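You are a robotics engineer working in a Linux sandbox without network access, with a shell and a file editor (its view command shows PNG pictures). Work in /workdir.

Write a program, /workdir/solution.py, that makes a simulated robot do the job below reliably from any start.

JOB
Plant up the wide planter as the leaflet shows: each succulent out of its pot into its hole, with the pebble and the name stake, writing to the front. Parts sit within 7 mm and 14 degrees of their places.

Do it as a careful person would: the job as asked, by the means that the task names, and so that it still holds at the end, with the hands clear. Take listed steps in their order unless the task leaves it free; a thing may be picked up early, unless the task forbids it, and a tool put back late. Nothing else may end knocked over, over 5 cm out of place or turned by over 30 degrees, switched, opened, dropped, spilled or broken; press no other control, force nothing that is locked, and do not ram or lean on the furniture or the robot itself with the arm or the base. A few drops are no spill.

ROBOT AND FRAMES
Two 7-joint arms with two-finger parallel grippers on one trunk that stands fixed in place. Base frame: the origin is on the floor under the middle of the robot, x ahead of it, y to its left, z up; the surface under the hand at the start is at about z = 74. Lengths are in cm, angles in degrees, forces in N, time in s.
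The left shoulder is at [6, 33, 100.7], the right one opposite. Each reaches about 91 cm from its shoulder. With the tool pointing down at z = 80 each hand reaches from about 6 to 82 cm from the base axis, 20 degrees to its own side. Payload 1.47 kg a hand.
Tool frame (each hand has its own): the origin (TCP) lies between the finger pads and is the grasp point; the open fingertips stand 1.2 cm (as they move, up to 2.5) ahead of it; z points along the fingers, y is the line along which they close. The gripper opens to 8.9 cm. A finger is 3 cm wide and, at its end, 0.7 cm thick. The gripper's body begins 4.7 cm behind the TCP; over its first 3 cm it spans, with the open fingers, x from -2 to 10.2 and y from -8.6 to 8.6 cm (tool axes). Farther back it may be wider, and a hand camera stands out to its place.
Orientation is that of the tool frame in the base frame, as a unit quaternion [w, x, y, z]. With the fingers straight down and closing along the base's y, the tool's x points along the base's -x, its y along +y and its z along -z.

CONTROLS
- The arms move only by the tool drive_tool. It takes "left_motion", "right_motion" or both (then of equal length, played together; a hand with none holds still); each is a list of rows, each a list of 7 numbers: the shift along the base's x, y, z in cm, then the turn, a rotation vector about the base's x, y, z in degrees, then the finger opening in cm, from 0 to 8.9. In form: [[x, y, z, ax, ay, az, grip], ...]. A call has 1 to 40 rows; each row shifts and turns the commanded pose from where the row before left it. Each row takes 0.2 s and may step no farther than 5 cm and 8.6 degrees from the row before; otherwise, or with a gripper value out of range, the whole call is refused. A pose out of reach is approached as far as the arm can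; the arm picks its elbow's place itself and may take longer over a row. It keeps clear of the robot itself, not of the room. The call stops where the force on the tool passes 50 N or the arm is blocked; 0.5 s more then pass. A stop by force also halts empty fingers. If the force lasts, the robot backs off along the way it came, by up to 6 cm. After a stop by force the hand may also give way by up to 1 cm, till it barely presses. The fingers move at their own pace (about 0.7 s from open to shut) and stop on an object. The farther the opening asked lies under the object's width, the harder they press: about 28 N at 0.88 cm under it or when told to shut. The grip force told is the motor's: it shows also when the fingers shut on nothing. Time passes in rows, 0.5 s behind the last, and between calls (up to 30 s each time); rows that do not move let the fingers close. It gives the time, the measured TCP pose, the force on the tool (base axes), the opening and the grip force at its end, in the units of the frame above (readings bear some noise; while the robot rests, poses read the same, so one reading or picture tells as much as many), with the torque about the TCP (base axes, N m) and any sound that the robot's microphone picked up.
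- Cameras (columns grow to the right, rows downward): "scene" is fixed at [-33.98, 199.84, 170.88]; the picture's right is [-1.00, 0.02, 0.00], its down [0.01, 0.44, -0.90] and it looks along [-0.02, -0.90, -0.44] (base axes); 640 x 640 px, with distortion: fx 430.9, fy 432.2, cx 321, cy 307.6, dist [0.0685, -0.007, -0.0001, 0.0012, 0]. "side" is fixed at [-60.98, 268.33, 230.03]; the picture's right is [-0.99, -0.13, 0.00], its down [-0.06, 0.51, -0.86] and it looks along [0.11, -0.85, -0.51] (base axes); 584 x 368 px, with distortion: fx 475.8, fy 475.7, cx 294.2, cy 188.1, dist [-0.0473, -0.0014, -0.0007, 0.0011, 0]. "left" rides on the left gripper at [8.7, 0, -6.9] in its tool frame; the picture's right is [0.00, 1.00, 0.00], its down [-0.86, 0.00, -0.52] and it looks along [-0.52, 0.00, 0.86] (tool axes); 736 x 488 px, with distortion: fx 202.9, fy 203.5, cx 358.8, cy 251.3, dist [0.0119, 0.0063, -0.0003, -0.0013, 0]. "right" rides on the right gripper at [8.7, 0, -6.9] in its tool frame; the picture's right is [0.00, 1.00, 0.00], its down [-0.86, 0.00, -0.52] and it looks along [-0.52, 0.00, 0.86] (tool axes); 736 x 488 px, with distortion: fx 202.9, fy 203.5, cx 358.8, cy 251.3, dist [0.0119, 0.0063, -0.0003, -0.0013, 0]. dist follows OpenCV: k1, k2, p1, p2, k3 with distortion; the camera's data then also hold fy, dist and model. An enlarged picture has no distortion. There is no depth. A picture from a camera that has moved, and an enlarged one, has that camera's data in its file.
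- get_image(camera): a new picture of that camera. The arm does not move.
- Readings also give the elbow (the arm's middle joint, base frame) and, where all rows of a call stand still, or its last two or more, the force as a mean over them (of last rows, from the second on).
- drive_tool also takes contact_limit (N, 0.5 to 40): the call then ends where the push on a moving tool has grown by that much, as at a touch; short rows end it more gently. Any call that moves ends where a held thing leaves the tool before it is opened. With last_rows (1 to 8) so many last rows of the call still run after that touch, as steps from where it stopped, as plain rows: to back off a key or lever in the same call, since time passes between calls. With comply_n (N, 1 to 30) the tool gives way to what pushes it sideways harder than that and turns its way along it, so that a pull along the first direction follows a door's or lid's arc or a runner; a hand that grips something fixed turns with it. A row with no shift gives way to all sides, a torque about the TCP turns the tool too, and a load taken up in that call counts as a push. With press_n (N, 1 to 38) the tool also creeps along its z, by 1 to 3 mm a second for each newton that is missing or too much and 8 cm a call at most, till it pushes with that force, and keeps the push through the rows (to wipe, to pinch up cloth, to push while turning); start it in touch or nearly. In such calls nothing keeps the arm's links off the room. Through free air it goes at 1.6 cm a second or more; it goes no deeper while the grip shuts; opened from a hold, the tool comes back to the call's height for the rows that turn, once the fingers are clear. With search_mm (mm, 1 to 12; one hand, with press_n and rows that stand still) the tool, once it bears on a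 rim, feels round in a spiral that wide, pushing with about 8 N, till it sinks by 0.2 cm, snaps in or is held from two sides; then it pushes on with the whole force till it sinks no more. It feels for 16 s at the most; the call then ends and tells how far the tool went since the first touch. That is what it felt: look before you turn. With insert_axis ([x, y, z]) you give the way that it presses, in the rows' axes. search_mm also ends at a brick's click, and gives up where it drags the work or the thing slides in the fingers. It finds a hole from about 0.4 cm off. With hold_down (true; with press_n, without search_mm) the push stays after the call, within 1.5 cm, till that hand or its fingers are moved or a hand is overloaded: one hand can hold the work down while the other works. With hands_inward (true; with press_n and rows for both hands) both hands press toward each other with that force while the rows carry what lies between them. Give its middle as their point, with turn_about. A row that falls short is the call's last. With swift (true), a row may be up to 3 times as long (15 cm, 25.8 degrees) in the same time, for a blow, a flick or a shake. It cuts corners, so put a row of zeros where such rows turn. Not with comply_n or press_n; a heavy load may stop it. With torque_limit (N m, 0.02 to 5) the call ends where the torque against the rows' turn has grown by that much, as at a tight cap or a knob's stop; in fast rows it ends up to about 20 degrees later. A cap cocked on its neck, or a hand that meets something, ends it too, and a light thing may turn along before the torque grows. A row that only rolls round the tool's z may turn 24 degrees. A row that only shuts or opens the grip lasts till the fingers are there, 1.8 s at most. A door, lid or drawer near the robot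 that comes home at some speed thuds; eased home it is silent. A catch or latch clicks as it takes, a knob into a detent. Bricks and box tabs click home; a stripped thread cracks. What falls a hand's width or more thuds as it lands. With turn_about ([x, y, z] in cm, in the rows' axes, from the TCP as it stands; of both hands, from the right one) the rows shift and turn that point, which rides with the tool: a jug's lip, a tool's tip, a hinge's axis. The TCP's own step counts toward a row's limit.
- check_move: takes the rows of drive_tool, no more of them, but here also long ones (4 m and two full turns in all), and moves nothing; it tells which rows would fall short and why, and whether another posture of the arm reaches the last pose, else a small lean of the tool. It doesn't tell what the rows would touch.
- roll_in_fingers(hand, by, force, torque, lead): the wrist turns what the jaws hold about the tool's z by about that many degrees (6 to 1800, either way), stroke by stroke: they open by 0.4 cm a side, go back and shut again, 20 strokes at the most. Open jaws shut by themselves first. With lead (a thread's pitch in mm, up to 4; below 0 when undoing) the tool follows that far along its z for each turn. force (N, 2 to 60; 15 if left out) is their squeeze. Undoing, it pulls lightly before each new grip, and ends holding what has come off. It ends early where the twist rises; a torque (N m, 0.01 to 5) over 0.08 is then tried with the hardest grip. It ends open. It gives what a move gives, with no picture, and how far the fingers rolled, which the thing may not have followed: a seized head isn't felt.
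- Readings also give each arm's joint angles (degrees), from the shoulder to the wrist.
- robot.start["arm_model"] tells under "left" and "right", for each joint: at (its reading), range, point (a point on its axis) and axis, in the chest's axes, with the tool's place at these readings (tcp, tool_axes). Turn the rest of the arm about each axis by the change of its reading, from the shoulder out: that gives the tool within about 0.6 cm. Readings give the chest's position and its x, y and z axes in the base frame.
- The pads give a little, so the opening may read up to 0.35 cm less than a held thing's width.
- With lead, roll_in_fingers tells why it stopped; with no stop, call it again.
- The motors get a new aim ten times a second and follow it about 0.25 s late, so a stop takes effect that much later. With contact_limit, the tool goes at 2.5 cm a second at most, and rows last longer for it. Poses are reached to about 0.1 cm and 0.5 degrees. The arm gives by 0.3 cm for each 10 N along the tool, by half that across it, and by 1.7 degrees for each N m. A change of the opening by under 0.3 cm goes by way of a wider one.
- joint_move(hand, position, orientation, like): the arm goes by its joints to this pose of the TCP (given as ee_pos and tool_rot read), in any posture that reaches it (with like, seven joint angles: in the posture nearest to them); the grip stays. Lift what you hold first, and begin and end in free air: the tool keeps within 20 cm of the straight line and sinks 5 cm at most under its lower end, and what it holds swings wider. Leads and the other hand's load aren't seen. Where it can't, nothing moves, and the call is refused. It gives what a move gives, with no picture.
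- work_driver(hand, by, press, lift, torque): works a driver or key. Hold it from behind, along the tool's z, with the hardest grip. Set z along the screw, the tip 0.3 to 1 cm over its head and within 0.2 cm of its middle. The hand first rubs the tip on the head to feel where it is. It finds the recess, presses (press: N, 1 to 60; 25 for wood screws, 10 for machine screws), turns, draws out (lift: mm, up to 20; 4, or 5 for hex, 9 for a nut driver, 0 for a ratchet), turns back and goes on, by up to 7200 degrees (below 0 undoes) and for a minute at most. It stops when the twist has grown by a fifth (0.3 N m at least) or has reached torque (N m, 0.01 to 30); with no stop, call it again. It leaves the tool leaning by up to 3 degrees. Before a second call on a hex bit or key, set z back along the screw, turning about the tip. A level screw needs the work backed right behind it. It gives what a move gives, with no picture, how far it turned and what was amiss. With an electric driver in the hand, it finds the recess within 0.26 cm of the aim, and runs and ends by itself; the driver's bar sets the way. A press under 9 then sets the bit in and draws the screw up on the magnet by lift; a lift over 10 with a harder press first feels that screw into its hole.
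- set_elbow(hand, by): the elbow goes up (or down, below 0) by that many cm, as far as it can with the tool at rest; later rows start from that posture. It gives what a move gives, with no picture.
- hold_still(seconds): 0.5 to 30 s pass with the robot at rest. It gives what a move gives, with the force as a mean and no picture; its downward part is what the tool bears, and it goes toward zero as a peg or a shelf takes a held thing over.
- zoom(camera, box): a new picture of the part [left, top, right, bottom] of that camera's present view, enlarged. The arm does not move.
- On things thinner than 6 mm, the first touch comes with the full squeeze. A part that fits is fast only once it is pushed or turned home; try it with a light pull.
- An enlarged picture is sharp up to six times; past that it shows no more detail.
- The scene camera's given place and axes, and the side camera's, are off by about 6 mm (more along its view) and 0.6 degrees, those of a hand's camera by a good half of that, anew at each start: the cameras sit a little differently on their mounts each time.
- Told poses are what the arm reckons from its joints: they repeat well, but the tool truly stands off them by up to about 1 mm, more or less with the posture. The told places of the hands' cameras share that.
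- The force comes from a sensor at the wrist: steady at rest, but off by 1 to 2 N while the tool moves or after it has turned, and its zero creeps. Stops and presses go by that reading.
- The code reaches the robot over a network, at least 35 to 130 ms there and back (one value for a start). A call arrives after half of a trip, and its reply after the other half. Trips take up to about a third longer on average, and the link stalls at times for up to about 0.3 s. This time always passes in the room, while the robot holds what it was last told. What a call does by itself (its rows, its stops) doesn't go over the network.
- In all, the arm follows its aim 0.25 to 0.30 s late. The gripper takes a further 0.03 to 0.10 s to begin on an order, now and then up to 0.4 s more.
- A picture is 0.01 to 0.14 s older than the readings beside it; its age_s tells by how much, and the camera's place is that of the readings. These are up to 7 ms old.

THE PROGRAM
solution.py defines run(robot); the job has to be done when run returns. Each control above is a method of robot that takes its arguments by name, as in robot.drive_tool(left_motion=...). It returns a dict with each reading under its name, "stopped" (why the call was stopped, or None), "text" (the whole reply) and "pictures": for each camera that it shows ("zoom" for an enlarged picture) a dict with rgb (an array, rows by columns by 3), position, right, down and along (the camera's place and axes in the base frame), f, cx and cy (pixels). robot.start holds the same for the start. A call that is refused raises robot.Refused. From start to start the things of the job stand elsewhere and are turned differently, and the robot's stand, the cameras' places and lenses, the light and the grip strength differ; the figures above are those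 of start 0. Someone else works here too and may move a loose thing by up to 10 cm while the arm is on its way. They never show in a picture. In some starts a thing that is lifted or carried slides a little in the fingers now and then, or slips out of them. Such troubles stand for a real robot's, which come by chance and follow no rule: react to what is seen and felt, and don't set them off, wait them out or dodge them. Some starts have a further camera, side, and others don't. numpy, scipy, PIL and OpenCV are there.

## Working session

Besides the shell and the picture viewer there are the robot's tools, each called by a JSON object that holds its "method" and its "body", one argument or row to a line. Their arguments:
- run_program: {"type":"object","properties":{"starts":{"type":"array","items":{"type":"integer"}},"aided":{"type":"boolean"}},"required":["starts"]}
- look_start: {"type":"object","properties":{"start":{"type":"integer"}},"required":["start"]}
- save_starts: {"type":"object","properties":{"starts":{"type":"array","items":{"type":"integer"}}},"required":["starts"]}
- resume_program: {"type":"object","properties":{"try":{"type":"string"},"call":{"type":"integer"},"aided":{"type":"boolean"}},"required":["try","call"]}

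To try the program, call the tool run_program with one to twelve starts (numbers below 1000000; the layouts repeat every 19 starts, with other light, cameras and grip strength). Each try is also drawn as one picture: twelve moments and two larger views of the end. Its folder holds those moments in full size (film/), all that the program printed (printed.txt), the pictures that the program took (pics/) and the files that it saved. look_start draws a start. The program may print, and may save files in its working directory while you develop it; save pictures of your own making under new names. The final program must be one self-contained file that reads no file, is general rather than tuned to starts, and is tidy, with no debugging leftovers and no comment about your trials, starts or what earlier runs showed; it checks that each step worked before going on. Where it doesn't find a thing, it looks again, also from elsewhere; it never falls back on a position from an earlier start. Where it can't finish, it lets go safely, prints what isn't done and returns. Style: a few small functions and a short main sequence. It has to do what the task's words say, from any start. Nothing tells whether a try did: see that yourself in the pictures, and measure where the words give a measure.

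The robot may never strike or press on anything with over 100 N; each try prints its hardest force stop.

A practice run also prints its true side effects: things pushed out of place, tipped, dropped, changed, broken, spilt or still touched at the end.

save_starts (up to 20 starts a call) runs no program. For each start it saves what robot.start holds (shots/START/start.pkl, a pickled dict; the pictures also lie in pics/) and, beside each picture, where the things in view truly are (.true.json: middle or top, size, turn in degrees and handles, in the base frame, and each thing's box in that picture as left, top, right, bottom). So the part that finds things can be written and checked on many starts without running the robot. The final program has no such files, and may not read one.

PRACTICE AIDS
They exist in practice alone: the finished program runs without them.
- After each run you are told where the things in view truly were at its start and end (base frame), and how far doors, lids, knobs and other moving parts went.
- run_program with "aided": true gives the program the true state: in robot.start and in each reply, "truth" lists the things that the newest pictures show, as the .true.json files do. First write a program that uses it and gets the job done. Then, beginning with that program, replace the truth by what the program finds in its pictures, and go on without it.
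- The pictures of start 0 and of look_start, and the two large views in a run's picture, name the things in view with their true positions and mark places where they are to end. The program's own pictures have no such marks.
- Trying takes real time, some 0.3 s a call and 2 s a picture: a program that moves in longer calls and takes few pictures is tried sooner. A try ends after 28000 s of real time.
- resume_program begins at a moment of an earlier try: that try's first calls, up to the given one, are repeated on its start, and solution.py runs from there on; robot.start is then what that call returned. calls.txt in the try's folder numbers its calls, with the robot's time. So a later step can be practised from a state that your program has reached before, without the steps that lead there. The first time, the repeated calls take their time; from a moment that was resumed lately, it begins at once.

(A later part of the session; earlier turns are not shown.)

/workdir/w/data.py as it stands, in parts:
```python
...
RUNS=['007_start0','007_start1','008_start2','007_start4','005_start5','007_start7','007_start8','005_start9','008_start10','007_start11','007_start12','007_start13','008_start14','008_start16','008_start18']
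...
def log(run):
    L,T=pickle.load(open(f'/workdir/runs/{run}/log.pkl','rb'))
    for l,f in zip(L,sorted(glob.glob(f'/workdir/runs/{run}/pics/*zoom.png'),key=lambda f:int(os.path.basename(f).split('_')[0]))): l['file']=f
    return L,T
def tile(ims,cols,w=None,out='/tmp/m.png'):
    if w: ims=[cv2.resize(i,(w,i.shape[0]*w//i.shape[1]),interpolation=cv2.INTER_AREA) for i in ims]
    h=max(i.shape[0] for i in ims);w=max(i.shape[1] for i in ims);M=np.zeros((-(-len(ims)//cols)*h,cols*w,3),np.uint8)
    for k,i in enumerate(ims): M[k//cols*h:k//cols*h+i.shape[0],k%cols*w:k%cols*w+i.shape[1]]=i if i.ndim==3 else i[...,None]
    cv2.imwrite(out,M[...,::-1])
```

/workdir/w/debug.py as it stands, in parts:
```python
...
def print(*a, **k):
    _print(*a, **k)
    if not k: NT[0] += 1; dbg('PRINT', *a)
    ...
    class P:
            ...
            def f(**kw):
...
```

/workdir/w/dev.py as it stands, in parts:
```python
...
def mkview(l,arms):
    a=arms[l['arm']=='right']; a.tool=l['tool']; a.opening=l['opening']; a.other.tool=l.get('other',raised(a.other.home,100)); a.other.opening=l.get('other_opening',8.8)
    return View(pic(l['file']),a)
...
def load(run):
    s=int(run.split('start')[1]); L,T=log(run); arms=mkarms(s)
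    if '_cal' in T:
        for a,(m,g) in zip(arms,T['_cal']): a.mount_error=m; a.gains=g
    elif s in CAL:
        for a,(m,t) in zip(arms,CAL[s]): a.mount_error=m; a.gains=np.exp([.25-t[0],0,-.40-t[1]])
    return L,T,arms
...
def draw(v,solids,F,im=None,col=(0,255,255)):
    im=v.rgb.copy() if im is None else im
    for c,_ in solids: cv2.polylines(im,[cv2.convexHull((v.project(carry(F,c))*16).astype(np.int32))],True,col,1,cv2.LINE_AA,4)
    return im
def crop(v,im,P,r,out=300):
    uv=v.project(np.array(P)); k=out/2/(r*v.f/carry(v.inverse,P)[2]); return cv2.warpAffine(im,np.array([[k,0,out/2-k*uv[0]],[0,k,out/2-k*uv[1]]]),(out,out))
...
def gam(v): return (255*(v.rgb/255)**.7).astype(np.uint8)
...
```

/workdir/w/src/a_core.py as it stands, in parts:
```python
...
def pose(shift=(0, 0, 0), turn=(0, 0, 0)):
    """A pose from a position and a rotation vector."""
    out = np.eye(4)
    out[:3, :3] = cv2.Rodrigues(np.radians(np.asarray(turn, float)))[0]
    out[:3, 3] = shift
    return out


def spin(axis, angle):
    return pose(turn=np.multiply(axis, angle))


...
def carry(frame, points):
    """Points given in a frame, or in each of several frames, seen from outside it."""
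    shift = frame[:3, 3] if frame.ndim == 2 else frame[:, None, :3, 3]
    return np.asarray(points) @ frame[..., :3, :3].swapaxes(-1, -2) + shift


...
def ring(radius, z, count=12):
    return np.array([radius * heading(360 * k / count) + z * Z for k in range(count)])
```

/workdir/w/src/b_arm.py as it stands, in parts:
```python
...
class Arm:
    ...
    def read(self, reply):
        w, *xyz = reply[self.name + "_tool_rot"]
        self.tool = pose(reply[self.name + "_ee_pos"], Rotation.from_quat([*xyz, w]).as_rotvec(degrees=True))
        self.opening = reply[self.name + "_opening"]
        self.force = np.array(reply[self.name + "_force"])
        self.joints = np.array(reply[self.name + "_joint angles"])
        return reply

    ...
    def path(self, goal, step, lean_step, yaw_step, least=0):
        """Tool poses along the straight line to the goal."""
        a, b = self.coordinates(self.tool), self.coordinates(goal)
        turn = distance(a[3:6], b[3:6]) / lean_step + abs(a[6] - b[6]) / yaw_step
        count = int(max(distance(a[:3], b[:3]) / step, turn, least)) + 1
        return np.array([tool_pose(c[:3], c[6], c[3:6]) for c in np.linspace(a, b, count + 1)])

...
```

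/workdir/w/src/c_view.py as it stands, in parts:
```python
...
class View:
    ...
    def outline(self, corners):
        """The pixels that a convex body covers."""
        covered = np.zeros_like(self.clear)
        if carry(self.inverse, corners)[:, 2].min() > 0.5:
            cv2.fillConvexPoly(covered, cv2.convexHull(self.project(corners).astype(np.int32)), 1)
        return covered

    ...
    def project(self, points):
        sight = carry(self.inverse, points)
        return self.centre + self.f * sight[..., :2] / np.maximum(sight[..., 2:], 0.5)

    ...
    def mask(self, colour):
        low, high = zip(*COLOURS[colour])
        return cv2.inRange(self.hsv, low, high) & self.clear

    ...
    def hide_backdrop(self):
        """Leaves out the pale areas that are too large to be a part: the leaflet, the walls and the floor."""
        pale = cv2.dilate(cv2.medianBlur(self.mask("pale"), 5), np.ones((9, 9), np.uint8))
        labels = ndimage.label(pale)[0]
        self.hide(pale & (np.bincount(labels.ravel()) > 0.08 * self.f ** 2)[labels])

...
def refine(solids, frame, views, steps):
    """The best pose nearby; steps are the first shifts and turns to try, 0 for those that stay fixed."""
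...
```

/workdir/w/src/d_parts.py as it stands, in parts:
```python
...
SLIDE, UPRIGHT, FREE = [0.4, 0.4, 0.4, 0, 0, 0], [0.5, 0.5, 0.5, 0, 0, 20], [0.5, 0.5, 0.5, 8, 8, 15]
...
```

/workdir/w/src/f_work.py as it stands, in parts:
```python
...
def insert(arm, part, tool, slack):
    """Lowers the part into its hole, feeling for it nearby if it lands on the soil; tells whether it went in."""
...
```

```bash
cd /workdir/w; cat src/f_work.py
```

```text
# ---------------------------------------------------------------- planning

RELEASE = 0.9
REGRIP = 3


def effort(arm, opening, tools, heights):
    """How bad each tool pose is for taking up or setting down: awkward, leaning or close to other things."""
    lean = angle_between(tools[:, :3, 2], -Z)
    cost = arm.strain(tools) + 0.3 * arm.strain(raised(tools, 14)) + (lean / 35) ** 2 + (tools[:, 2, 1] / 0.2) ** 2
    cost[lean > 75] = np.inf
    hand = np.vstack([block(low, high, 1.6) for low, high in hand_boxes(opening)])
    usable = np.isfinite(cost)
    points = carry(tools[usable], hand)
    under = tuple(np.moveaxis(cells(points), -1, 0))
    for width, gap, weight in (1, 0, 0.5), (3, 0, 0.15), (5, 0.3, 0.04):
        depth = ndimage.maximum_filter(heights, width)[under] + gap - points[..., 2]
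        cost[usable] += weight * depth.clip(0, 1).sum(1)
    return cost


def destinations(scene, part, arm):
    """Where a part may go next, with the effort left from there: its place, or the bench to be gripped anew."""
    seat, spot, heights = scene.planter @ part.seat, scene.free_spot(part, arm), scene.heights(part)

    def easiest(tools):
        return min(effort(hand, part.width + RELEASE, tools, heights).min() for hand in scene.arms)

    later = easiest(seat @ part.grasps) + REGRIP
    places = [(seat @ spin(Z, turn), 0) for turn in part.turns]
    for yaw in range(0, 360, 30):
        ground = pose(spot, yaw * Z)
        righting = REGRIP + 2 + easiest(ground @ lying(2.4) @ grasps([0, 180], [-45, 45]))
        places += [(ground @ rest, later + (0 if rest[2, 2] == 1 else righting)) for rest in part.rests]
    return places


def best_goals(scene, part, arm, grasps):
    """For each tool pose in the part's frame, the best of the destinations and the effort that it takes."""
    goals, penalties = map(np.array, zip(*destinations(scene, part, arm)))
    heights = scene.heights(part)
    costs = np.array([effort(arm, part.width + RELEASE, goal @ grasps, heights) for goal in goals]) + penalties[:, None]
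    by_the_roots = carry(grasps, [0.8 * Z])[:, 0, 2] < -2.2
    costs[np.outer(penalties == 0, by_the_roots)] = np.inf
    return goals[costs.argmin(0)], costs.min(0)


def choose_grasp(scene, part, tried):
    """The effort, arm and tool pose of the best way to take the part up and bring it on."""
    ground = BENCH + SOIL * scene.in_planter(part.frame[:3, 3])
    level, bottom = part.frame[2, 3], max(part.corners(part.frame)[:, 2].min(), ground)
    floor = max(level - part.grip_depth, bottom + 0.3 * (level - bottom))
    tools = part.frame @ part.grasps
    lowest = tools[:, 2, 3] + fingertip(part.opening - 2) * tools[:, 2, 2] - 1.5 * abs(tools[:, 2, 0])
    tools[:, 2, 3] += np.maximum(floor - lowest, 0)
    tools = tools[floor - lowest < 2.2]
    options = []
    for arm in scene.arms:
        cost = effort(arm, part.opening, tools, scene.heights(part))
        for tool in tried:
            cost += 5 * (abs(tools[:, :3, 1] @ tool[:3, 1]) > 0.9) * (distance(tools[:, :3, 3], tool[:3, 3]) < 1.5)
        usable = np.isfinite(cost)
        if usable.any():
            cost[usable] += best_goals(scene, part, arm, np.linalg.inv(part.frame) @ tools[usable])[1]
        options.append((cost.min(), arm, tools[cost.argmin()]))
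    cost, arm, tool = min(options, key=lambda option: option[0])
    if not np.isfinite(cost):
        raise Trouble("it is out of reach")
    return arm, tool


# ---------------------------------------------------------------- handling

def let_go(arm):
    arm.set_grip(arm.opening + RELEASE)
    arm.rise()


def pick_up(arm, part, tool):
    """Grips the part, after a last look that it still is where it was."""
    arm.other.park()
    arm.set_grip(part.opening)
    arm.travel(arm.aloft(raised(tool, 5)))
    if part.cover(part.frame, [arm.snap(part.frame[:3, 3], 9)]) < 0.2:
        raise Trouble("it has moved")
    arm.move(raised(tool, 2), contact_limit=4)
    flat = np.ptp(part.corners(part.frame)[:, 2]) < 1.8  # then the fingertips feel for the ground
    if not arm.move(raised(tool, -0.7 * flat), 0.3, contact_limit=3):
        if not arm.is_at(tool, 0.8):
            raise Trouble("the fingers met something")
        arm.move(raised(arm.tool, 0.25))
    arm.set_grip(0)
    if not 0.55 * part.width < arm.opening < part.width + 1:
        let_go(arm)
        raise Trouble("the fingers did not get hold of it")
    arm.load = part.foot


def inspect(scene, part, arm, grasp):
    """Turns the part before the other hand's camera, low over the bare bench; gives the tool's pose in its frame."""
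    spot = scene.free_spot(part, arm) + (part.foot + 5) * Z
    pairs = [np.array([tool_pose(spot, yaw + turn), tool_pose(spot, yaw - turn)]) for yaw in (0, 180) for turn in (30, -30)]
    first, second = min(pairs, key=lambda pair: arm.strain(pair).sum() + abs(arm.posture(pair)[0, 6] - arm.joints[6]) / 90)
    arm.travel(first)
    middle = spot - 4 * Z
    views = [arm.other.look(middle, [-28, -20 * arm.side, 22], 9).relative_to(arm.tool)]
    arm.swing_to(second)
    views += [hand.snap(middle, 9).relative_to(arm.tool) for hand in scene.arms]
    arm.other.park()
    frame = part.fit(part.solids_held, views, np.linalg.inv(grasp))
    if agreement(part.solids_held, frame, views, frame[:3, 3]) < 1:
        raise Trouble("it does not show in the fingers")
    return np.linalg.inv(frame)


def insert(arm, part, tool, slack):
    """Lowers the part into its hole, feeling for it nearby if it lands on the soil; tells whether it went in."""
    for shift in part.probes:
        seated = pose(shift * X) @ tool
        arm.move(raised(seated, part.sinks + 0.5), contact_limit=4)
        arm.move(raised(seated, -0.6), 0.2, contact_limit=3)
        if not arm.holds():
            raise Trouble("it left the fingers")
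        if arm.tool[2, 3] - tool[2, 3] < slack:
            return True
        arm.move(raised(seated, max(part.sinks, arm.tool[2, 3] - tool[2, 3]) + 0.5), 1)
    return False


def bring(scene, part, arm):
    """Takes a held part to its place or, if it has to be gripped anew, to the bench."""
    grasp, width = np.linalg.inv(part.frame) @ arm.tool, arm.opening
    arm.rise()
    for again in scene.in_planter(part.frame[:3, 3]) or abs(arm.opening - width) > 0.15, True, True, True:
        if again and not isinstance(part, Pebble):  # the fingers hide the pebble
            grasp = inspect(scene, part, arm, grasp)
        [goal], [cost] = best_goals(scene, part, arm, grasp[None])
        if not np.isfinite(cost):
            raise Trouble("it sits too askew in the fingers")
        if not scene.in_planter(goal[:3, 3]):
            arm.travel(raised(goal @ grasp, 1.5))
            arm.move(raised(goal @ grasp, -1), 0.2, contact_limit=3)
            break
        arm.travel(raised(goal @ grasp, part.sinks + 7))
        scene.check_planter([arm.snap(scene.planter[:3, 3] + RIM * Z, 30)])
        if insert(arm, part, goal @ grasp, part.slack + again * 0.25 * part.sinks):
            break
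    else:
        scene.known = False
        raise Trouble("it does not go in")
    part.frame = goal
    let_go(arm)


def free_hands(scene, part):
    """Sets whatever a hand still holds down on the bench, and notes where to look for the part."""
    for arm in scene.arms:
        if arm.holds():
            spot = tool_pose(scene.free_spot(part, arm) + 2.5 * Z, arm.coordinates(arm.tool)[6])
            arm.other.park()
            arm.travel(raised(spot, 10))
            arm.move(spot, 0.4, contact_limit=3)
        if arm.grip == 0:
            part.frame = pose([*arm.tool[:2, 3], BENCH + 5])
            let_go(arm)


def install(scene, part):
    """Works on one part until it is seen in its place."""
    tried = []
    for _ in range(10):
        try:
            free_hands(scene, part)
            if not scene.known:
                scene.survey()
                scene.find_planter()
            scene.find(part)
            if part.done:
                return
            arm, tool = choose_grasp(scene, part, tried)
            tried.append(tool)
            pick_up(arm, part, tool)
            tried.clear()
            scene.filled[footprint(part.corners(part.frame), 0.5)] &= part.grip_depth < Part.grip_depth
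            bring(scene, part, arm)
        except Trouble as trouble:
            print(f"{part.name}: {trouble}")
    free_hands(scene, part)


def attempt(step, *arguments):
    try:
        step(*arguments)
    except Trouble as trouble:
        print(trouble)


def run(robot):
    scene = Scene(robot)
    for arm in scene.arms:
        arm.swing_to(tool_pose(arm.tool[:3, 3], 180))
    for _ in range(2):
        for part in scene.parts:
            if not part.done:
                attempt(install, scene, part)
        if _ == 0:
            attempt(scene.review)
    for arm in scene.arms:
        attempt(arm.park)
    missing = [part.name for part in scene.parts if not part.done]
    print("Not done: " + ", ".join(missing) if missing else "All parts are in place.")
```

```bash
cd /workdir/w; cat dev.py; cat debug.py; cat drop.py; cat exp3.py; cat data.py; ls ../runs; ls ../runs/025_start5
```

```text
import glob,pickle,os,time,sys
for f in sorted(glob.glob('/workdir/w/src/*.py')): exec(compile(open(f).read(),f,'exec'))
from data import *
np.set_printoptions(precision=2,suppress=True,linewidth=160)
def mkarms(s):
    class R: start=pickle.load(open(f'/workdir/shots/{s%19}/start.pkl','rb'))
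    arms=[Arm(R,'left'),Arm(R,'right')]; arms[0].other,arms[1].other=arms[::-1]; return arms
def mkview(l,arms):
    a=arms[l['arm']=='right']; a.tool=l['tool']; a.opening=l['opening']; a.other.tool=l.get('other',raised(a.other.home,100)); a.other.opening=l.get('other_opening',8.8)
    return View(pic(l['file']),a)
CAL=pickle.load(open('/workdir/w/cal.pkl','rb')) if os.path.exists('/workdir/w/cal.pkl') else {}
def load(run):
    s=int(run.split('start')[1]); L,T=log(run); arms=mkarms(s)
    if '_cal' in T:
        for a,(m,g) in zip(arms,T['_cal']): a.mount_error=m; a.gains=g
    elif s in CAL:
        for a,(m,t) in zip(arms,CAL[s]): a.mount_error=m; a.gains=np.exp([.25-t[0],0,-.40-t[1]])
    return L,T,arms
N=['white ghost plant','coppertone sedum','purple aeonium','dwarf aloe','pink echeveria','blue chalk senecio','golden sedum']
def draw(v,solids,F,im=None,col=(0,255,255)):
    im=v.rgb.copy() if im is None else im
    for c,_ in solids: cv2.polylines(im,[cv2.convexHull((v.project(carry(F,c))*16).astype(np.int32))],True,col,1,cv2.LINE_AA,4)
    return im
def crop(v,im,P,r,out=300):
    uv=v.project(np.array(P)); k=out/2/(r*v.f/carry(v.inverse,P)[2]); return cv2.warpAffine(im,np.array([[k,0,out/2-k*uv[0]],[0,k,out/2-k*uv[1]]]),(out,out))
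def classes(v,colour):
    im=np.full(v.rgb.shape,128,np.uint8)*v.clear[...,None]
    for k,c in (('wood',(200,170,90)),('red',(200,0,0)),('dark',(40,40,140)),('pale',(255,255,255)),(colour,(0,200,0))): im[v.mask(k)>0]=c
    return im
def gam(v): return (255*(v.rgb/255)**.7).astype(np.uint8)
PARTS={p.name:p for p in leaflet()}


# ---- DEBUG
import pickle, time, sys
LOG, T = [], {}
np.set_printoptions(precision=2, suppress=True)
FH = open('dbg.txt', 'w')
def dbg(*a): print(len(LOG), *a, file=FH, flush=True)
def _err(part, F):
    t = T.get(part.name)
    if not t: return '%s tilt %.0f' % (F[:3, 3], angle_between(F[:3, 2], Z))
    return '%s err %s tilt %.0f/%d yaw %.0f' % (F[:3, 3].round(1), carry(F, [0, 0, t['size'][2] / 2 - part.foot]) - t['centre'], angle_between(F[:3, 2], Z), t['tilt'], wrap(bearing(F[:3, 0]) - t['yaw'] - 90, 360 if 'stake' in part.name else 90))
def _wrap(owner, name, after):
    f = getattr(owner, name) if owner else globals()[name]
    def g(*a, **k):
        try: r = f(*a, **k)
        except Trouble as e: raise
        after(r, *a); return r
    if owner: setattr(owner, name, g)
    else: globals()[name] = g
def _tag():
    f = sys._getframe(); names = []
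    while f: names.append(f.f_code.co_name); part = f.f_locals.get('part'); f = f.f_back; names += ['@' + part.name] if isinstance(part, Part) else []
    return next((n for n in names if n in ('survey', 'find_planter', 'find_near', 'pick_up', 'inspect', 'bring', 'install', 'review')), ''), next((n[1:] for n in names if n[0] == '@'), '')
_wrap(View, '__init__', lambda r, v, pic, arm: LOG.append(dict(tag=_tag()[0], part=_tag()[1], arm=arm.name, tool=arm.tool, opening=arm.opening, other=arm.other.tool, other_opening=arm.other.opening, T=dict(T))))
_wrap(Scene, 'survey', lambda r, s: dbg('survey ends', [a.bench_end for a in s.arms], [a.gains / a.gains[1] for a in s.arms]))
_wrap(Scene, 'find_planter', lambda r, s: dbg('planter', s.planter[:2, 3], round(bearing(s.planter[:3, 0]), 2), T.get('wide planter', {}).get('centre')))
_wrap(Part, 'cover', lambda r, p, F, vs: (LOG[-1].update(F=F, n=len(vs)), _tag()[0] == 'pick_up' and FH.write('  cover %.2f ' % r)))
_wrap(Part, 'fit', lambda r, p, s, vs, g: _tag()[0] == 'inspect' and (lambda F: (LOG[-1].update(F=F, n=2, G=r), dbg('  held %.1f' % agreement(s, r, vs, r[:3, 3]), _err(p, F))))(next(a.tool for a in SC[0].arms if a.grip == 0) @ r))
_wrap(Scene, 'find_near', lambda r, s, p, pt: p.done or dbg(p.name[:6].upper(), _err(p, p.frame) if r else 'not at %s' % pt, p.grip_depth))
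def _seat(r, p, seat, vs):
    F = refine(p.solids_seated, seat, vs, SLIDE); LOG[-1].update(F=F, n=len(vs))
    dbg('  seated', p.name[:6], r, F[:3, 3] - seat[:3, 3], np.array([np.divide(*p.pixels(carry(F, c), vs) + 1e-6) for c, _ in p.solids_seated]), T.get(p.name, {}).get('foot_top_z'))
_wrap(Part, 'sits_at', _seat)
_wrap(Stake, 'writing', lambda r, *a: dbg('  writing %.4f' % r))
_wrap(None, 'choose_grasp', lambda r, s, p, t: (LOG[-1].update(H=s.heights(p).astype(np.float16), pick=r[1]), dbg('  grasp', r[0].name, r[0].coordinates(r[1]).round(1), effort(r[0], p.opening, r[1][None], s.heights(p)))))
_wrap(Arm, 'set_grip', lambda r, a, g: g == 0 and dbg('  gripped', a.opening))
_wrap(None, 'inspect', lambda r, s, p, a, g: dbg('  slid', (r @ np.linalg.inv(g))[:3, 3], turn_between(g, r).round(), a.opening))
_wrap(None, 'best_goals', lambda r, s, p, a, g: len(g) == 1 and dbg('  goal', a.coordinates(r[0][0] @ g[0]).round(1), r[1]))
_wrap(None, 'insert', lambda r, a, p, t, s: dbg('  insert', r, a.tool[:3, 3] - t[:3, 3], a.force))
EL = {}
SC, TM, ST, NT, LIMIT = [], {}, [0], [0], [2600, 6]
_print = print
def print(*a, **k):
    _print(*a, **k)
    if not k: NT[0] += 1; dbg('PRINT', *a)
_wrap(Scene, 'check_planter', lambda r, s, vs: dbg('  rim %.2f' % (lambda rim: votes(vs, 'red', rim).sum() / votes(vs, 'any', rim).sum())(carry(s.planter, ring(RIM_INSIDE + 0.2, RIM - 0.3, 120)))))
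_wrap(Part, 'likeness', lambda r, *a: FH.write('  like %.1f' % r))
_wrap(Scene, '__init__', lambda r, s, robot: SC.append(s))
_run = run
def run(robot):
    T.update({t['name']: t for t in robot.start.get('truth', [])})
    for n in ('left', 'right'):
        if n not in robot.start.setdefault('pictures', {}): robot.start['pictures'][n] = robot.get_image(camera=n)['pictures'][n]
    class P:
        start, Refused = robot.start, robot.Refused
        def __getattr__(s, k):
            def f(**kw):
                if time.time() - t0 > LIMIT[0] or NT[0] > LIMIT[1]: raise SystemError('abort')
                t1 = time.time()
                try: r = getattr(robot, k)(**kw)
                except robot.Refused as e: dbg('REFUSED', k, str(e)[:150]); raise
                T.update({t['name']: t for t in r.get('truth', [])})
                TM.setdefault(k + ('c' if 'contact_limit' in kw else ''), []).append((time.time() - t1, r.get('time', ST[0]) - ST[0])); ST[0] = r.get('time', ST[0])
                if 'right_elbow' in r:
                    q = r['right_joint angles']; e = r['right_elbow'][1] - 9 * np.cos(np.radians(q[0] + q[2])) - 6
                    if e < EL.get(k, [0])[0]: EL[k] = round(e, 1), len(LOG), np.round(q)
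                    EL['q3'] = max(EL.get('q3', 0), abs(q[2]))
                if r['stopped'] or 'out of reach' in r['text']:
                    h = kw.get('hand') or next(iter(kw)).split('_')[0]
                    dbg('    stop', k, kw.get('contact_limit'), r.get(h + '_ee_pos'), str(r['stopped'])[28:130].replace('the force on the tool changed by as much as was asked', 'touch').split('; the comm')[0], [l[-90:] for l in r['text'].split('\n') if 'reach' in l] or '')
                return r
            return f
    t0 = time.time()
    try: _run(P())
    finally:
        dbg('real', round(time.time() - t0), 'cpu', round(time.process_time()), {k: (len(v), np.sum(v, 0).round()) for k, v in TM.items()})
        s = SC[0]; dbg('elbow', EL)
        T['_cal'] = [(a.mount_error, a.gains) for a in s.arms]; T['_planter'] = s.planter
        pickle.dump((LOG, T), open('log.pkl', 'wb'))

_bring = bring
def bring(scene, part, arm):
    d = DROP.get(part.name[:4]) and DROP[part.name[:4]].pop(0)
    if d:
        goal = arm.aloft(arm.tool); goal[:2, 3] = scene.planter[:2, 3] + d[:2]
        if len(d) > 2: goal = turned(goal, d[2])
        if np.isfinite(arm.strain(goal[None])[0]):
            arm.travel(goal); arm.set_grip(7); arm.set_grip(0); arm.snap(goal[:3, 3] - 12 * Z, 20)
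            dbg('DROPPED', T[part.name]); NT[0] -= 1; raise Trouble('dropped')
    _bring(scene, part, arm)
def restore(robot, run, done):
    scene = Scene(robot); L0, T0 = pickle.load(open(f'/workdir/runs/{run}/log.pkl', 'rb'))
    scene.planter, scene.known = T0['_planter'], True
    for a, (m, g) in zip(scene.arms, T0['_cal']):
        a.mount_error, a.gains, a.back = m, g, scene.planter[0, 3] + 20
        if robot.start[a.name + '_finger_force'] > 10: a.grip, a.load = 0, 6.8
    for i in done: scene.parts[i].done = True
    return scene

LIMIT[:] = 900, 9
def _run(robot):
    scene = Scene(robot)
    for arm in scene.arms:
        arm.swing_to(tool_pose(arm.tool[:3, 3], 180))
    scene.survey(); scene.find_planter()
    rng = np.random.default_rng(int(abs(robot.start['left_ee_pos'][1]) * 100)); c = scene.planter[:3, 3]
    for part in [scene.parts[i] for i in (5, 6, 0, 1, 2, 3, 4, 7, 8)]:
        t = T[part.name]
        if t['tilt'] > 5: continue
        try:
            part.frame = pose(np.add(t['centre'], [0, 0, part.foot - t['size'][2] / 2]), (t['yaw'] + 90) * Z); part.grip_depth = 1.05 if part.frame[2, 3] > 81.3 else 1.8
            arm, tool = choose_grasp(scene, part, []); pick_up(arm, part, tool)
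            for _ in range(50):
                g = tool_pose([c[0] + rng.uniform(-7, 6), c[1] + rng.uniform(-7, 7), 92 if isinstance(part, Pebble) else 96], rng.uniform(90, 270), rng.uniform(0, 40) * heading(rng.uniform(0, 360)))
                if arm.strain(g[None])[0] < 1: break
            arm.travel(g); arm.set_grip(8); arm.snap(g[:3, 3] - 12 * Z, 40); t = T[part.name]
            P = np.array(t['centre']); arm = scene.arm_near(P)
            for o in CLOSE_LOOKS: arm.look(P, o, 13); LOG[-1].update(tag='drop', part=part.name)
            dbg('DROPPED', T[part.name])
        except Trouble as e: dbg(part.name, e)
import pickle,glob,json,cv2,numpy as np,os
RUNS=['007_start0','007_start1','008_start2','007_start4','005_start5','007_start7','007_start8','005_start9','008_start10','007_start11','007_start12','007_start13','008_start14','008_start16','008_start18']
def pic(f):
    j=json.load(open(f[:-4]+'.json'));j={k:(np.array(v) if isinstance(v,list) else v) for k,v in j.items()};j['rgb']=cv2.imread(f)[...,::-1].copy();return j
def log(run):
    L,T=pickle.load(open(f'/workdir/runs/{run}/log.pkl','rb'))
    for l,f in zip(L,sorted(glob.glob(f'/workdir/runs/{run}/pics/*zoom.png'),key=lambda f:int(os.path.basename(f).split('_')[0]))): l['file']=f
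    return L,T
def tile(ims,cols,w=None,out='/tmp/m.png'):
    if w: ims=[cv2.resize(i,(w,i.shape[0]*w//i.shape[1]),interpolation=cv2.INTER_AREA) for i in ims]
    h=max(i.shape[0] for i in ims);w=max(i.shape[1] for i in ims);M=np.zeros((-(-len(ims)//cols)*h,cols*w,3),np.uint8)
    for k,i in enumerate(ims): M[k//cols*h:k//cols*h+i.shape[0],k%cols*w:k%cols*w+i.shape[1]]=i if i.ndim==3 else i[...,None]
    cv2.imwrite(out,M[...,::-1])
002_start0
003_start0
004_start0
005_start5
005_start9
006_start0
007_start0
007_start1
007_start11
007_start12
007_start13
007_start2
007_start4
007_start6
007_start7
007_start8
008_start10
008_start14
008_start15
008_start16
008_start18
008_start2
008_start3
008_start6
009_start0
010_start0
011_start0
012_start0
013_start27
014_start24
015_start24
017_start43
018_start5
018_start6
018_start9
019_start5
020_start5
021_start5
022_start5
023_start10
023_start4
024_start5
025_start5
calls.txt
dbg.txt
film
film.png
log.pkl
pics
printed.txt
solution.py
```

```bash
cd /workdir/w; cat > pb.py <<'E'
from dev import *
for run in sorted(os.listdir('../runs')):
    if not os.path.exists(f'../runs/{run}/log.pkl'): continue
    try: L,T=log(run)
    except Exception as e: continue
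    idx=[(i,l.get('tag')) for i,l in enumerate(L) if 'peb' in str(l.get('part','')) or 'peb' in str(l.get('tag',''))]
    if idx: print(run,idx, [ (l.get('T',T).get('river pebble',{}).get('centre'),l.get('T',T).get('river pebble',{}).get('tilt')) for l in [L[idx[0][0]]]])
E
python pb.py; python - <<'E'
import sys; sys.path.insert(0,'/workdir/w')
from data import *
L,T=log('025_start5')
for i in (14,17,30,33,38): print(i,L[i]['T']['river pebble'])
E
```

```text
005_start5 [(49, 'river pebble'), (50, 'river pebble'), (51, 'river pebble')] [([55.9, -24.4, 76.0], 0)]
005_start9 [(49, 'river pebble'), (50, 'river pebble'), (51, 'river pebble')] [([65.0, -43.0, 76.0], 0)]
007_start0 [(46, 'river pebble'), (47, 'river pebble'), (48, 'river pebble')] [([55.0, -38.0, 76.0], 0)]
007_start1 [(46, 'river pebble'), (47, 'river pebble'), (48, 'river pebble')] [([55.0, -28.0, 76.0], 0)]
007_start11 [(46, 'river pebble'), (47, 'river pebble'), (48, 'river pebble')] [([58.6, -36.4, 76.0], 0)]
007_start12 [(46, 'river pebble'), (47, 'river pebble'), (48, 'river pebble')] [([65.3, -32.8, 76.0], 0)]
007_start13 [(46, 'river pebble'), (47, 'river pebble'), (48, 'river pebble')] [([53.1, -24.5, 76.0], 0)]
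007_start2 [(46, 'river pebble'), (47, 'river pebble'), (48, 'river pebble')] [([55.0, -28.0, 76.0], 0)]
007_start4 [(46, 'river pebble'), (47, 'river pebble'), (48, 'river pebble')] [([60.0, -33.0, 76.0], 0)]
007_start7 [(46, 'river pebble'), (47, 'river pebble'), (48, 'river pebble')] [([55.0, -28.0, 76.0], 0)]
007_start8 [(46, 'river pebble'), (47, 'river pebble'), (48, 'river pebble')] [([60.0, -38.0, 76.0], 0)]
008_start10 [(46, 'river pebble'), (47, 'river pebble'), (48, 'river pebble')] [([55.0, -38.0, 76.0], 0)]
008_start14 [(46, 'river pebble'), (47, 'river pebble'), (48, 'river pebble')] [([65.7, -37.5, 76.0], 0)]
008_start16 [(46, 'river pebble'), (47, 'river pebble'), (48, 'river pebble')] [([59.8, -27.1, 76.0], 0)]
008_start18 [(46, 'river pebble'), (47, 'river pebble'), (48, 'river pebble')] [([55.0, -38.0, 76.0], 0)]
008_start2 [(46, 'river pebble'), (47, 'river pebble'), (48, 'river pebble')] [([55.0, -28.0, 76.0], 0)]
012_start0 [(80, 'find_near'), (81, 'find_near'), (82, 'find_near'), (83, 'find_near'), (84, 'pick_up'), (85, 'find_near'), (86, 'find_near'), (87, 'find_near'), (88, 'find_near'), (89, 'pick_up'), (90, 'inspect'), (91, 'inspect'), (92, 'inspect'), (93, 'find_near'), (94, 'find_near'), (95, 'find_near'), (96, 'find_near'), (97, 'survey'), (98, 'survey'), (99, 'survey'), (100, 'survey'), (101, 'survey'), (102, 'survey'), (103, 'find_near'), (104, 'find_near'), (105, 'find_near'), (106, 'find_near'), (107, 'pick_up'), (108, 'inspect'), (109, 'inspect'), (110, 'inspect'), (111, 'find_near'), (112, 'find_near'), (113, 'find_near'), (114, 'find_near'), (115, 'pick_up'), (116, 'inspect'), (117, 'inspect'), (118, 'inspect')] [([55.0, -38.0, 76.0], 0)]
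019_start5 [(102, 'find_near'), (103, 'find_near'), (104, 'find_near'), (105, 'find_near'), (106, 'pick_up'), (107, 'bring'), (108, 'find_near'), (109, 'find_near')] [([55.9, -24.4, 76.0], 0)]
023_start10 [(20, 'pick_up'), (21, ''), (22, 'drop'), (23, 'drop'), (24, 'drop'), (25, 'drop')] [([55.0, -38.0, 76.0], 0)]
023_start4 [(20, 'pick_up'), (21, ''), (22, 'drop'), (23, 'drop'), (24, 'drop'), (25, 'drop')] [([60.0, -33.0, 76.0], 0)]
025_start5 [(14, 'find_near'), (15, 'find_near'), (16, 'find_near'), (17, 'find_near'), (18, 'pick_up'), (19, 'find_near'), (20, 'find_near'), (21, 'find_near'), (22, 'find_near'), (23, 'pick_up'), (24, 'find_near'), (25, 'find_near'), (26, 'find_near'), (27, 'find_near'), (28, 'pick_up'), (29, 'bring'), (30, 'find_near'), (31, 'find_near'), (32, 'find_near'), (33, 'find_near'), (34, 'pick_up'), (35, 'bring'), (36, 'bring'), (37, 'bring'), (38, 'find_near'), (39, 'find_near')] [([55.9, -24.4, 76.0], 0)]
14 {'name': 'river pebble', 'centre': [55.9, -24.4, 76.0], 'size': [2.4, 2.4, 2.2], 'yaw': 167.0, 'tilt': 0, 'foot_top_z': [74.9, 77.1]}
17 {'name': 'river pebble', 'centre': [55.9, -24.4, 76.0], 'size': [2.4, 2.4, 2.2], 'yaw': 167.0, 'tilt': 0, 'foot_top_z': [74.9, 77.1]}
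30 {'name': 'river pebble', 'centre': [38.7, -0.5, 75.2], 'size': [2.4, 2.4, 2.2], 'yaw': -155.0, 'tilt': 81, 'foot_top_z': [73.4, 77.0]}
33 {'name': 'river pebble', 'centre': [38.7, -0.5, 75.2], 'size': [2.4, 2.4, 2.2], 'yaw': -155.0, 'tilt': 81, 'foot_top_z': [73.4, 77.0]}
38 {'name': 'river pebble', 'centre': [48.7, 8.5, 81.3], 'size': [2.4, 2.4, 2.2], 'yaw': 8.0, 'tilt': 81, 'foot_top_z': [79.5, 83.1]}
```

```bash
cd /workdir/w; cat > pb.py <<'E'
from dev import *
def sets():
    out=[]
    for run,sl in [('025_start5',(14,18)),('025_start5',(19,23)),('025_start5',(30,34)),('025_start5',(38,40)),('019_start5',(102,106)),('019_start5',(108,110)),('023_start10',(22,26)),('023_start4',(22,26)),('012_start0',(80,84)),('012_start0',(103,107)),('012_start0',(111,115))]+[(r,(49,52) if r[:3]=='005' else (46,49)) for r in RUNS]:
        L,T,arms=load(run); vs=[mkview(l,arms) for l in L[sl[0]:sl[1]]]
        for v in vs: v.hide_backdrop()
        out.append((run,sl,vs,L[sl[0]].get('T',T)['river pebble']))
    return out
if __name__=='__main__':
    S=sets(); ims=[]
    for run,sl,vs,t in S[:12]:
        print(run,sl,t['centre'],t['tilt'])
        ims+=[crop(v,gam(v),np.array(t['centre']),2.2,190) for v in (vs+vs)[:4]]
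    tile(ims,8)
E
python pb.py
```

```text
025_start5 (14, 18) [55.9, -24.4, 76.0] 0
025_start5 (19, 23) [55.9, -24.4, 76.0] 0
025_start5 (30, 34) [38.7, -0.5, 75.2] 81
025_start5 (38, 40) [48.7, 8.5, 81.3] 81
019_start5 (102, 106) [55.9, -24.4, 76.0] 0
019_start5 (108, 110) [48.9, 8.5, 81.2] 0
023_start10 (22, 26) [51.7, -2.8, 77.2] 119
023_start4 (22, 26) [57.8, 1.1, 77.2] 119
012_start0 (80, 84) [55.0, -38.0, 76.0] 0
012_start0 (103, 107) [35.1, 0.1, 75.1] 0
012_start0 (111, 115) [34.4, 1.9, 75.1] 0
007_start0 (46, 49) [55.0, -38.0, 76.0] 0
```

View /tmp/m.png

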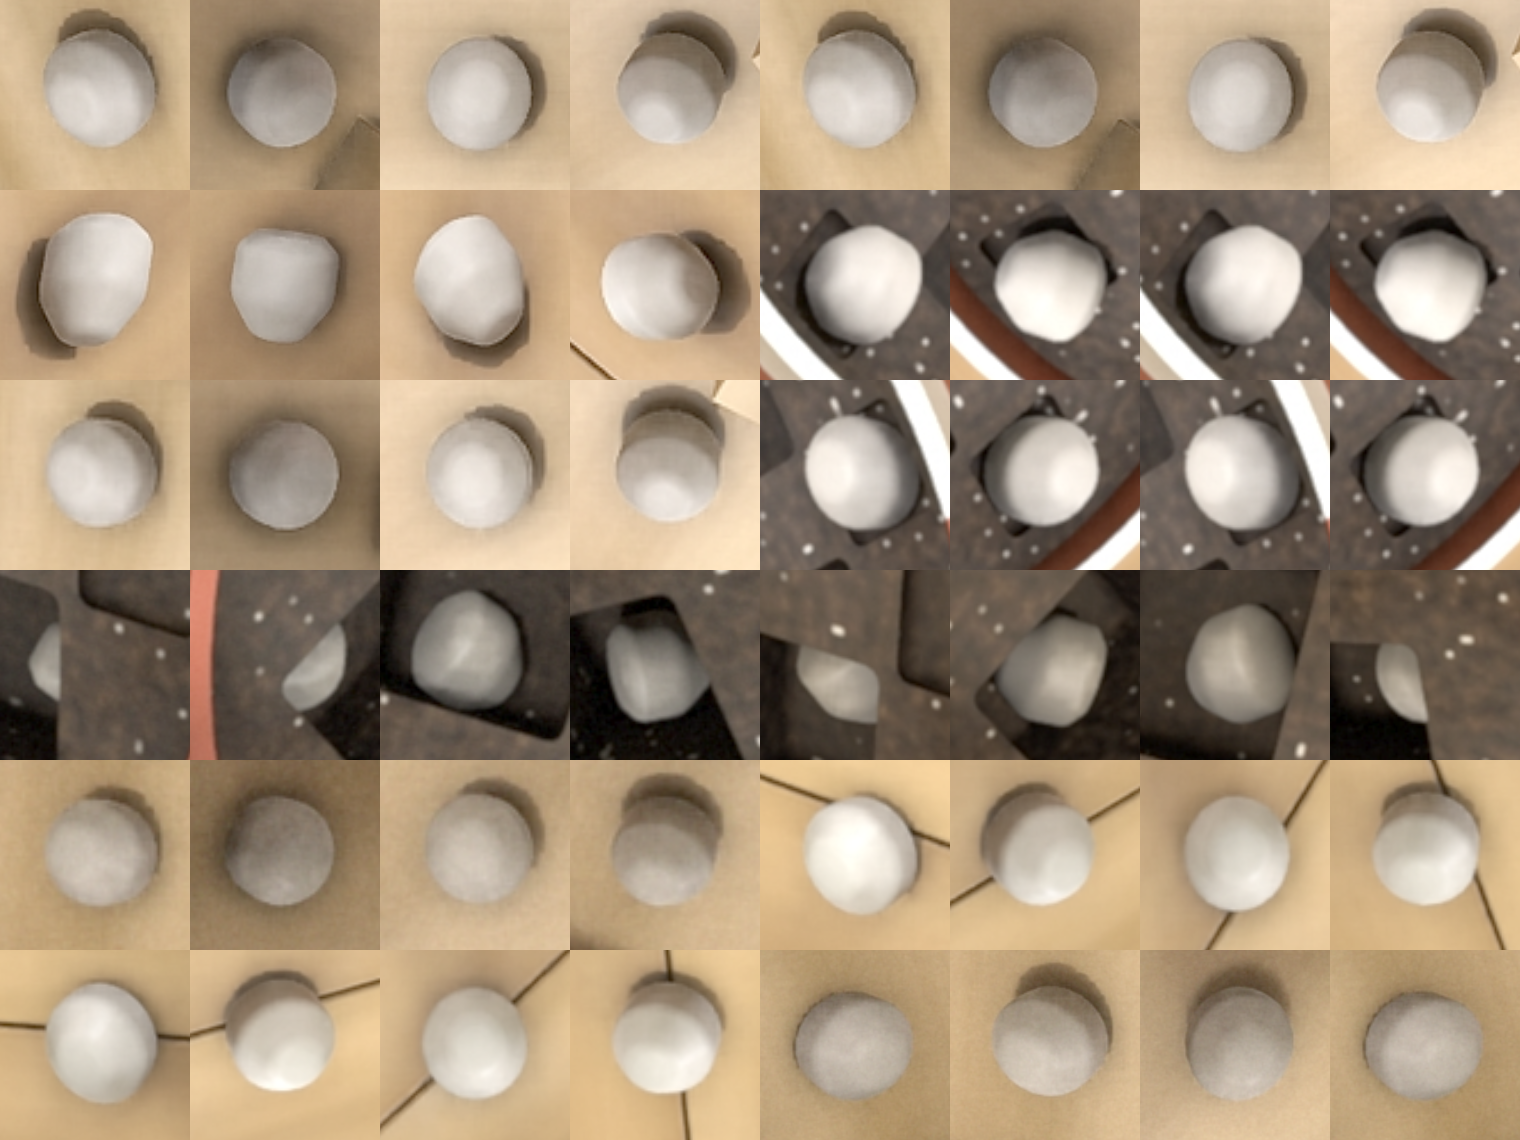

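```bash
cd /workdir/w; cat > pb2.py <<'E'
from pb import *
S=sets(); P=PARTS['river pebble']
D=ring(1,0,36)[:,:2]
def support(px):
    h=(px@D.T).max(0); f=np.fft.rfft(h); return f[2:8]/f[0].real
def blob(v,c):
    m=cv2.morphologyEx(v.mask('pale')&v.outline(c+P.solids[0][0]*1.5),cv2.MORPH_OPEN,cv2.getStructuringElement(cv2.MORPH_ELLIPSE,(9,9)))
    return np.argwhere(m)[:,::-1]
obs=[]
for run,sl,vs,t in S:
    c=refine(P.solids,pose(t['centre']),vs,SLIDE)[:3,3]
    obs.append((c,[support(blob(v,c)) if len(blob(v,c)) else np.zeros(6) for v in vs]))
def body(p): return np.vstack([ring(r,z,24) for r,z in p])
AT=[(0,0)]+[(t,y) for t in (81,119) for y in range(0,360,10)]+[(180,0)]
def scores(B,k):
    c,o=obs[k]; vs=S[k][2]
    return np.array([np.linalg.norm(np.array([support(v.project(carry(pose(c,y*Z)@spin(Y,t),B))) for v in vs])-o) for t,y in AT])
def prof(x): return [(x[0],-1.1),(x[1],x[2]),(1.2,x[3]),(x[4],x[5]),(x[6],1.1)]
x=np.array([0.85,1.05,-0.9,0.05,0.7,0.95,0.45])
for it in range(2):
    B=body(prof(x)); best={k:AT[scores(B,k).argmin()] if S[k][3]['tilt'] else (0,0) for k in (2,3,5,9,10)}
    def res(x2):
        B=body(prof(x2)); out=[]
        for k,(t,y) in best.items():
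            c,o=obs[k]; out.append((np.array([support(v.project(carry(pose(c,y*Z)@spin(Y,t),B))) for v in S[k][2]])-o).ravel())
        out=np.concatenate(out); return np.r_[out.real,out.imag,0.03*(x2-x)]
    x=least_squares(res,x,diff_step=1e-2).x; print(x,best)
B=body(prof(x))
for k,(run,sl,vs,t) in enumerate(S):
    s=scores(B,k); o=np.argsort(s)
    print(run,sl,t['tilt'],'up %.3f'%s[0],[(AT[i],round(s[i],3)) for i in o[:6]])
E
python pb2.py
```

```text
[ 0.84  1.19 -0.54  0.07  0.74  0.69  0.45] {2: (119, 200), 3: (81, 100), 5: (0, 0), 9: (0, 0), 10: (0, 0)}
[ 0.82  1.21 -0.51  0.13  0.74  0.69  0.44] {2: (81, 320), 3: (81, 100), 5: (0, 0), 9: (0, 0), 10: (0, 0)}
025_start5 (14, 18) 0 up 0.087 [((0, 0), np.float64(0.087)), ((180, 0), np.float64(0.088)), ((81, 10), np.float64(0.096)), ((81, 0), np.float64(0.096)), ((119, 340), np.float64(0.1)), ((81, 350), np.float64(0.1))]
025_start5 (19, 23) 0 up 0.092 [((0, 0), np.float64(0.092)), ((180, 0), np.float64(0.093)), ((81, 0), np.float64(0.098)), ((81, 10), np.float64(0.099)), ((81, 350), np.float64(0.102)), ((119, 340), np.float64(0.103))]
025_start5 (30, 34) 81 up 0.062 [((81, 320), np.float64(0.051)), ((81, 310), np.float64(0.057)), ((81, 330), np.float64(0.061)), ((180, 0), np.float64(0.061)), ((0, 0), np.float64(0.062)), ((119, 70), np.float64(0.062))]
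025_start5 (38, 40) 81 up 0.050 [((0, 0), np.float64(0.05)), ((180, 0), np.float64(0.05)), ((81, 100), np.float64(0.053)), ((81, 110), np.float64(0.053)), ((81, 90), np.float64(0.055)), ((81, 120), np.float64(0.057))]
019_start5 (102, 106) 0 up 0.070 [((0, 0), np.float64(0.07)), ((180, 0), np.float64(0.07)), ((81, 220), np.float64(0.081)), ((119, 120), np.float64(0.082)), ((81, 210), np.float64(0.082)), ((81, 350), np.float64(0.082))]
019_start5 (108, 110) 0 up 0.043 [((0, 0), np.float64(0.043)), ((180, 0), np.float64(0.047)), ((81, 100), np.float64(0.055)), ((81, 90), np.float64(0.057)), ((81, 110), np.float64(0.057)), ((81, 80), np.float64(0.061))]
023_start10 (22, 26) 119 up 0.170 [((0, 0), np.float64(0.17)), ((119, 20), np.float64(0.172)), ((180, 0), np.float64(0.172)), ((81, 20), np.float64(0.172)), ((119, 10), np.float64(0.172)), ((81, 140), np.float64(0.172))]
023_start4 (22, 26) 119 up 0.156 [((0, 0), np.float64(0.156)), ((180, 0), np.float64(0.159)), ((81, 240), np.float64(0.162)), ((81, 230), np.float64(0.163)), ((81, 10), np.float64(0.164)), ((81, 0), np.float64(0.165))]
012_start0 (80, 84) 0 up 0.074 [((180, 0), np.float64(0.074)), ((0, 0), np.float64(0.074)), ((81, 210), np.float64(0.079)), ((81, 220), np.float64(0.079)), ((81, 340), np.float64(0.081)), ((81, 330), np.float64(0.083))]
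012_start0 (103, 107) 0 up 0.064 [((180, 0), np.float64(0.063)), ((0, 0), np.float64(0.064)), ((81, 100), np.float64(0.065)), ((81, 330), np.float64(0.065)), ((81, 90), np.float64(0.067)), ((119, 110), np.float64(0.067))]
012_start0 (111, 115) 0 up 0.061 [((0, 0), np.float64(0.061)), ((180, 0), np.float64(0.063)), ((81, 320), np.float64(0.066)), ((81, 330), np.float64(0.067)), ((81, 310), np.float64(0.069)), ((119, 210), np.float64(0.07))]
007_start0 (46, 49) 0 up 0.055 [((119, 100), np.float64(0.052)), ((119, 90), np.float64(0.053)), ((180, 0), np.float64(0.053)), ((119, 220), np.float64(0.054)), ((119, 80), np.float64(0.054)), ((119, 110), np.float64(0.055))]
007_start1 (46, 49) 0 up 0.051 [((180, 0), np.float64(0.049)), ((0, 0), np.float64(0.051)), ((119, 140), np.float64(0.057)), ((119, 150), np.float64(0.057)), ((119, 130), np.float64(0.058)), ((81, 310), np.float64(0.059))]
008_start2 (46, 49) 0 up 0.053 [((180, 0), np.float64(0.052)), ((0, 0), np.float64(0.053)), ((119, 150), np.float64(0.059)), ((119, 140), np.float64(0.06)), ((119, 130), np.float64(0.061)), ((119, 160), np.float64(0.062))]
007_start4 (46, 49) 0 up 0.046 [((180, 0), np.float64(0.044)), ((0, 0), np.float64(0.046)), ((119, 140), np.float64(0.052)), ((119, 150), np.float64(0.053)), ((119, 130), np.float64(0.053)), ((119, 280), np.float64(0.054))]
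005_start5 (49, 52) 0 up 0.100 [((180, 0), np.float64(0.1)), ((0, 0), np.float64(0.1)), ((119, 90), np.float64(0.105)), ((119, 80), np.float64(0.105)), ((119, 70), np.float64(0.107)), ((81, 180), np.float64(0.107))]
007_start7 (46, 49) 0 up 0.050 [((180, 0), np.float64(0.048)), ((0, 0), np.float64(0.05)), ((119, 140), np.float64(0.056)), ((119, 150), np.float64(0.056)), ((119, 130), np.float64(0.057)), ((119, 270), np.float64(0.058))]
007_start8 (46, 49) 0 up 0.053 [((180, 0), np.float64(0.051)), ((0, 0), np.float64(0.053)), ((81, 300), np.float64(0.057)), ((81, 290), np.float64(0.058)), ((119, 100), np.float64(0.058)), ((81, 310), np.float64(0.058))]
005_start9 (49, 52) 0 up 0.050 [((180, 0), np.float64(0.048)), ((119, 90), np.float64(0.049)), ((119, 100), np.float64(0.05)), ((0, 0), np.float64(0.05)), ((119, 80), np.float64(0.051)), ((119, 210), np.float64(0.051))]
008_start10 (46, 49) 0 up 0.052 [((180, 0), np.float64(0.051)), ((0, 0), np.float64(0.052)), ((119, 130), np.float64(0.056)), ((119, 140), np.float64(0.056)), ((119, 120), np.float64(0.057)), ((119, 270), np.float64(0.058))]
007_start11 (46, 49) 0 up 0.046 [((0, 0), np.float64(0.046)), ((180, 0), np.float64(0.046)), ((81, 180), np.float64(0.053)), ((81, 170), np.float64(0.055)), ((81, 300), np.float64(0.055)), ((81, 190), np.float64(0.056))]
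007_start12 (46, 49) 0 up 0.052 [((180, 0), np.float64(0.051)), ((0, 0), np.float64(0.052)), ((119, 140), np.float64(0.056)), ((119, 130), np.float64(0.057)), ((119, 150), np.float64(0.059)), ((119, 280), np.float64(0.06))]
007_start13 (46, 49) 0 up 0.027 [((180, 0), np.float64(0.025)), ((119, 260), np.float64(0.026)), ((119, 250), np.float64(0.027)), ((0, 0), np.float64(0.027)), ((119, 270), np.float64(0.028)), ((119, 210), np.float64(0.029))]
008_start14 (46, 49) 0 up 0.064 [((180, 0), np.float64(0.062)), ((0, 0), np.float64(0.064)), ((119, 100), np.float64(0.066)), ((119, 90), np.float64(0.066)), ((119, 110), np.float64(0.066)), ((119, 80), np.float64(0.066))]
008_start16 (46, 49) 0 up 0.052 [((180, 0), np.float64(0.051)), ((0, 0), np.float64(0.052)), ((81, 310), np.float64(0.059)), ((81, 320), np.float64(0.06)), ((81, 300), np.float64(0.06)), ((119, 90), np.float64(0.06))]
008_start18 (46, 49) 0 up 0.057 [((180, 0), np.float64(0.056)), ((0, 0), np.float64(0.057)), ((119, 100), np.float64(0.059)), ((119, 70), np.float64(0.059)), ((119, 90), np.float64(0.059)), ((81, 300), np.float64(0.059))]
```

```bash
cd /workdir/w; cat > pb3.py <<'E'
exec(open('pb2.py').read().split("x=np.array([0.85")[0])
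B=body(prof([0.85,1.05,-0.9,0.05,0.7,0.95,0.45])); ims=[]
for k,at in (0,(0,0)),(2,(81,320)),(3,(81,100)),(5,(0,0)),(9,(0,0)),(11,(0,0)):
    c,o=obs[k]
    for v in (S[k][2]*2)[:4]:
        im=gam(v); px=blob(v,c); cv2.polylines(im,[cv2.convexHull(px.astype(np.int32))],True,(255,0,0))
        ims.append(crop(v,draw(v,[(B,0)],pose(c,at[1]*Z)@spin(Y,at[0]),im),c,1.9,200))
tile(ims,8)
E
python pb3.py
```

```text
(no output)
```

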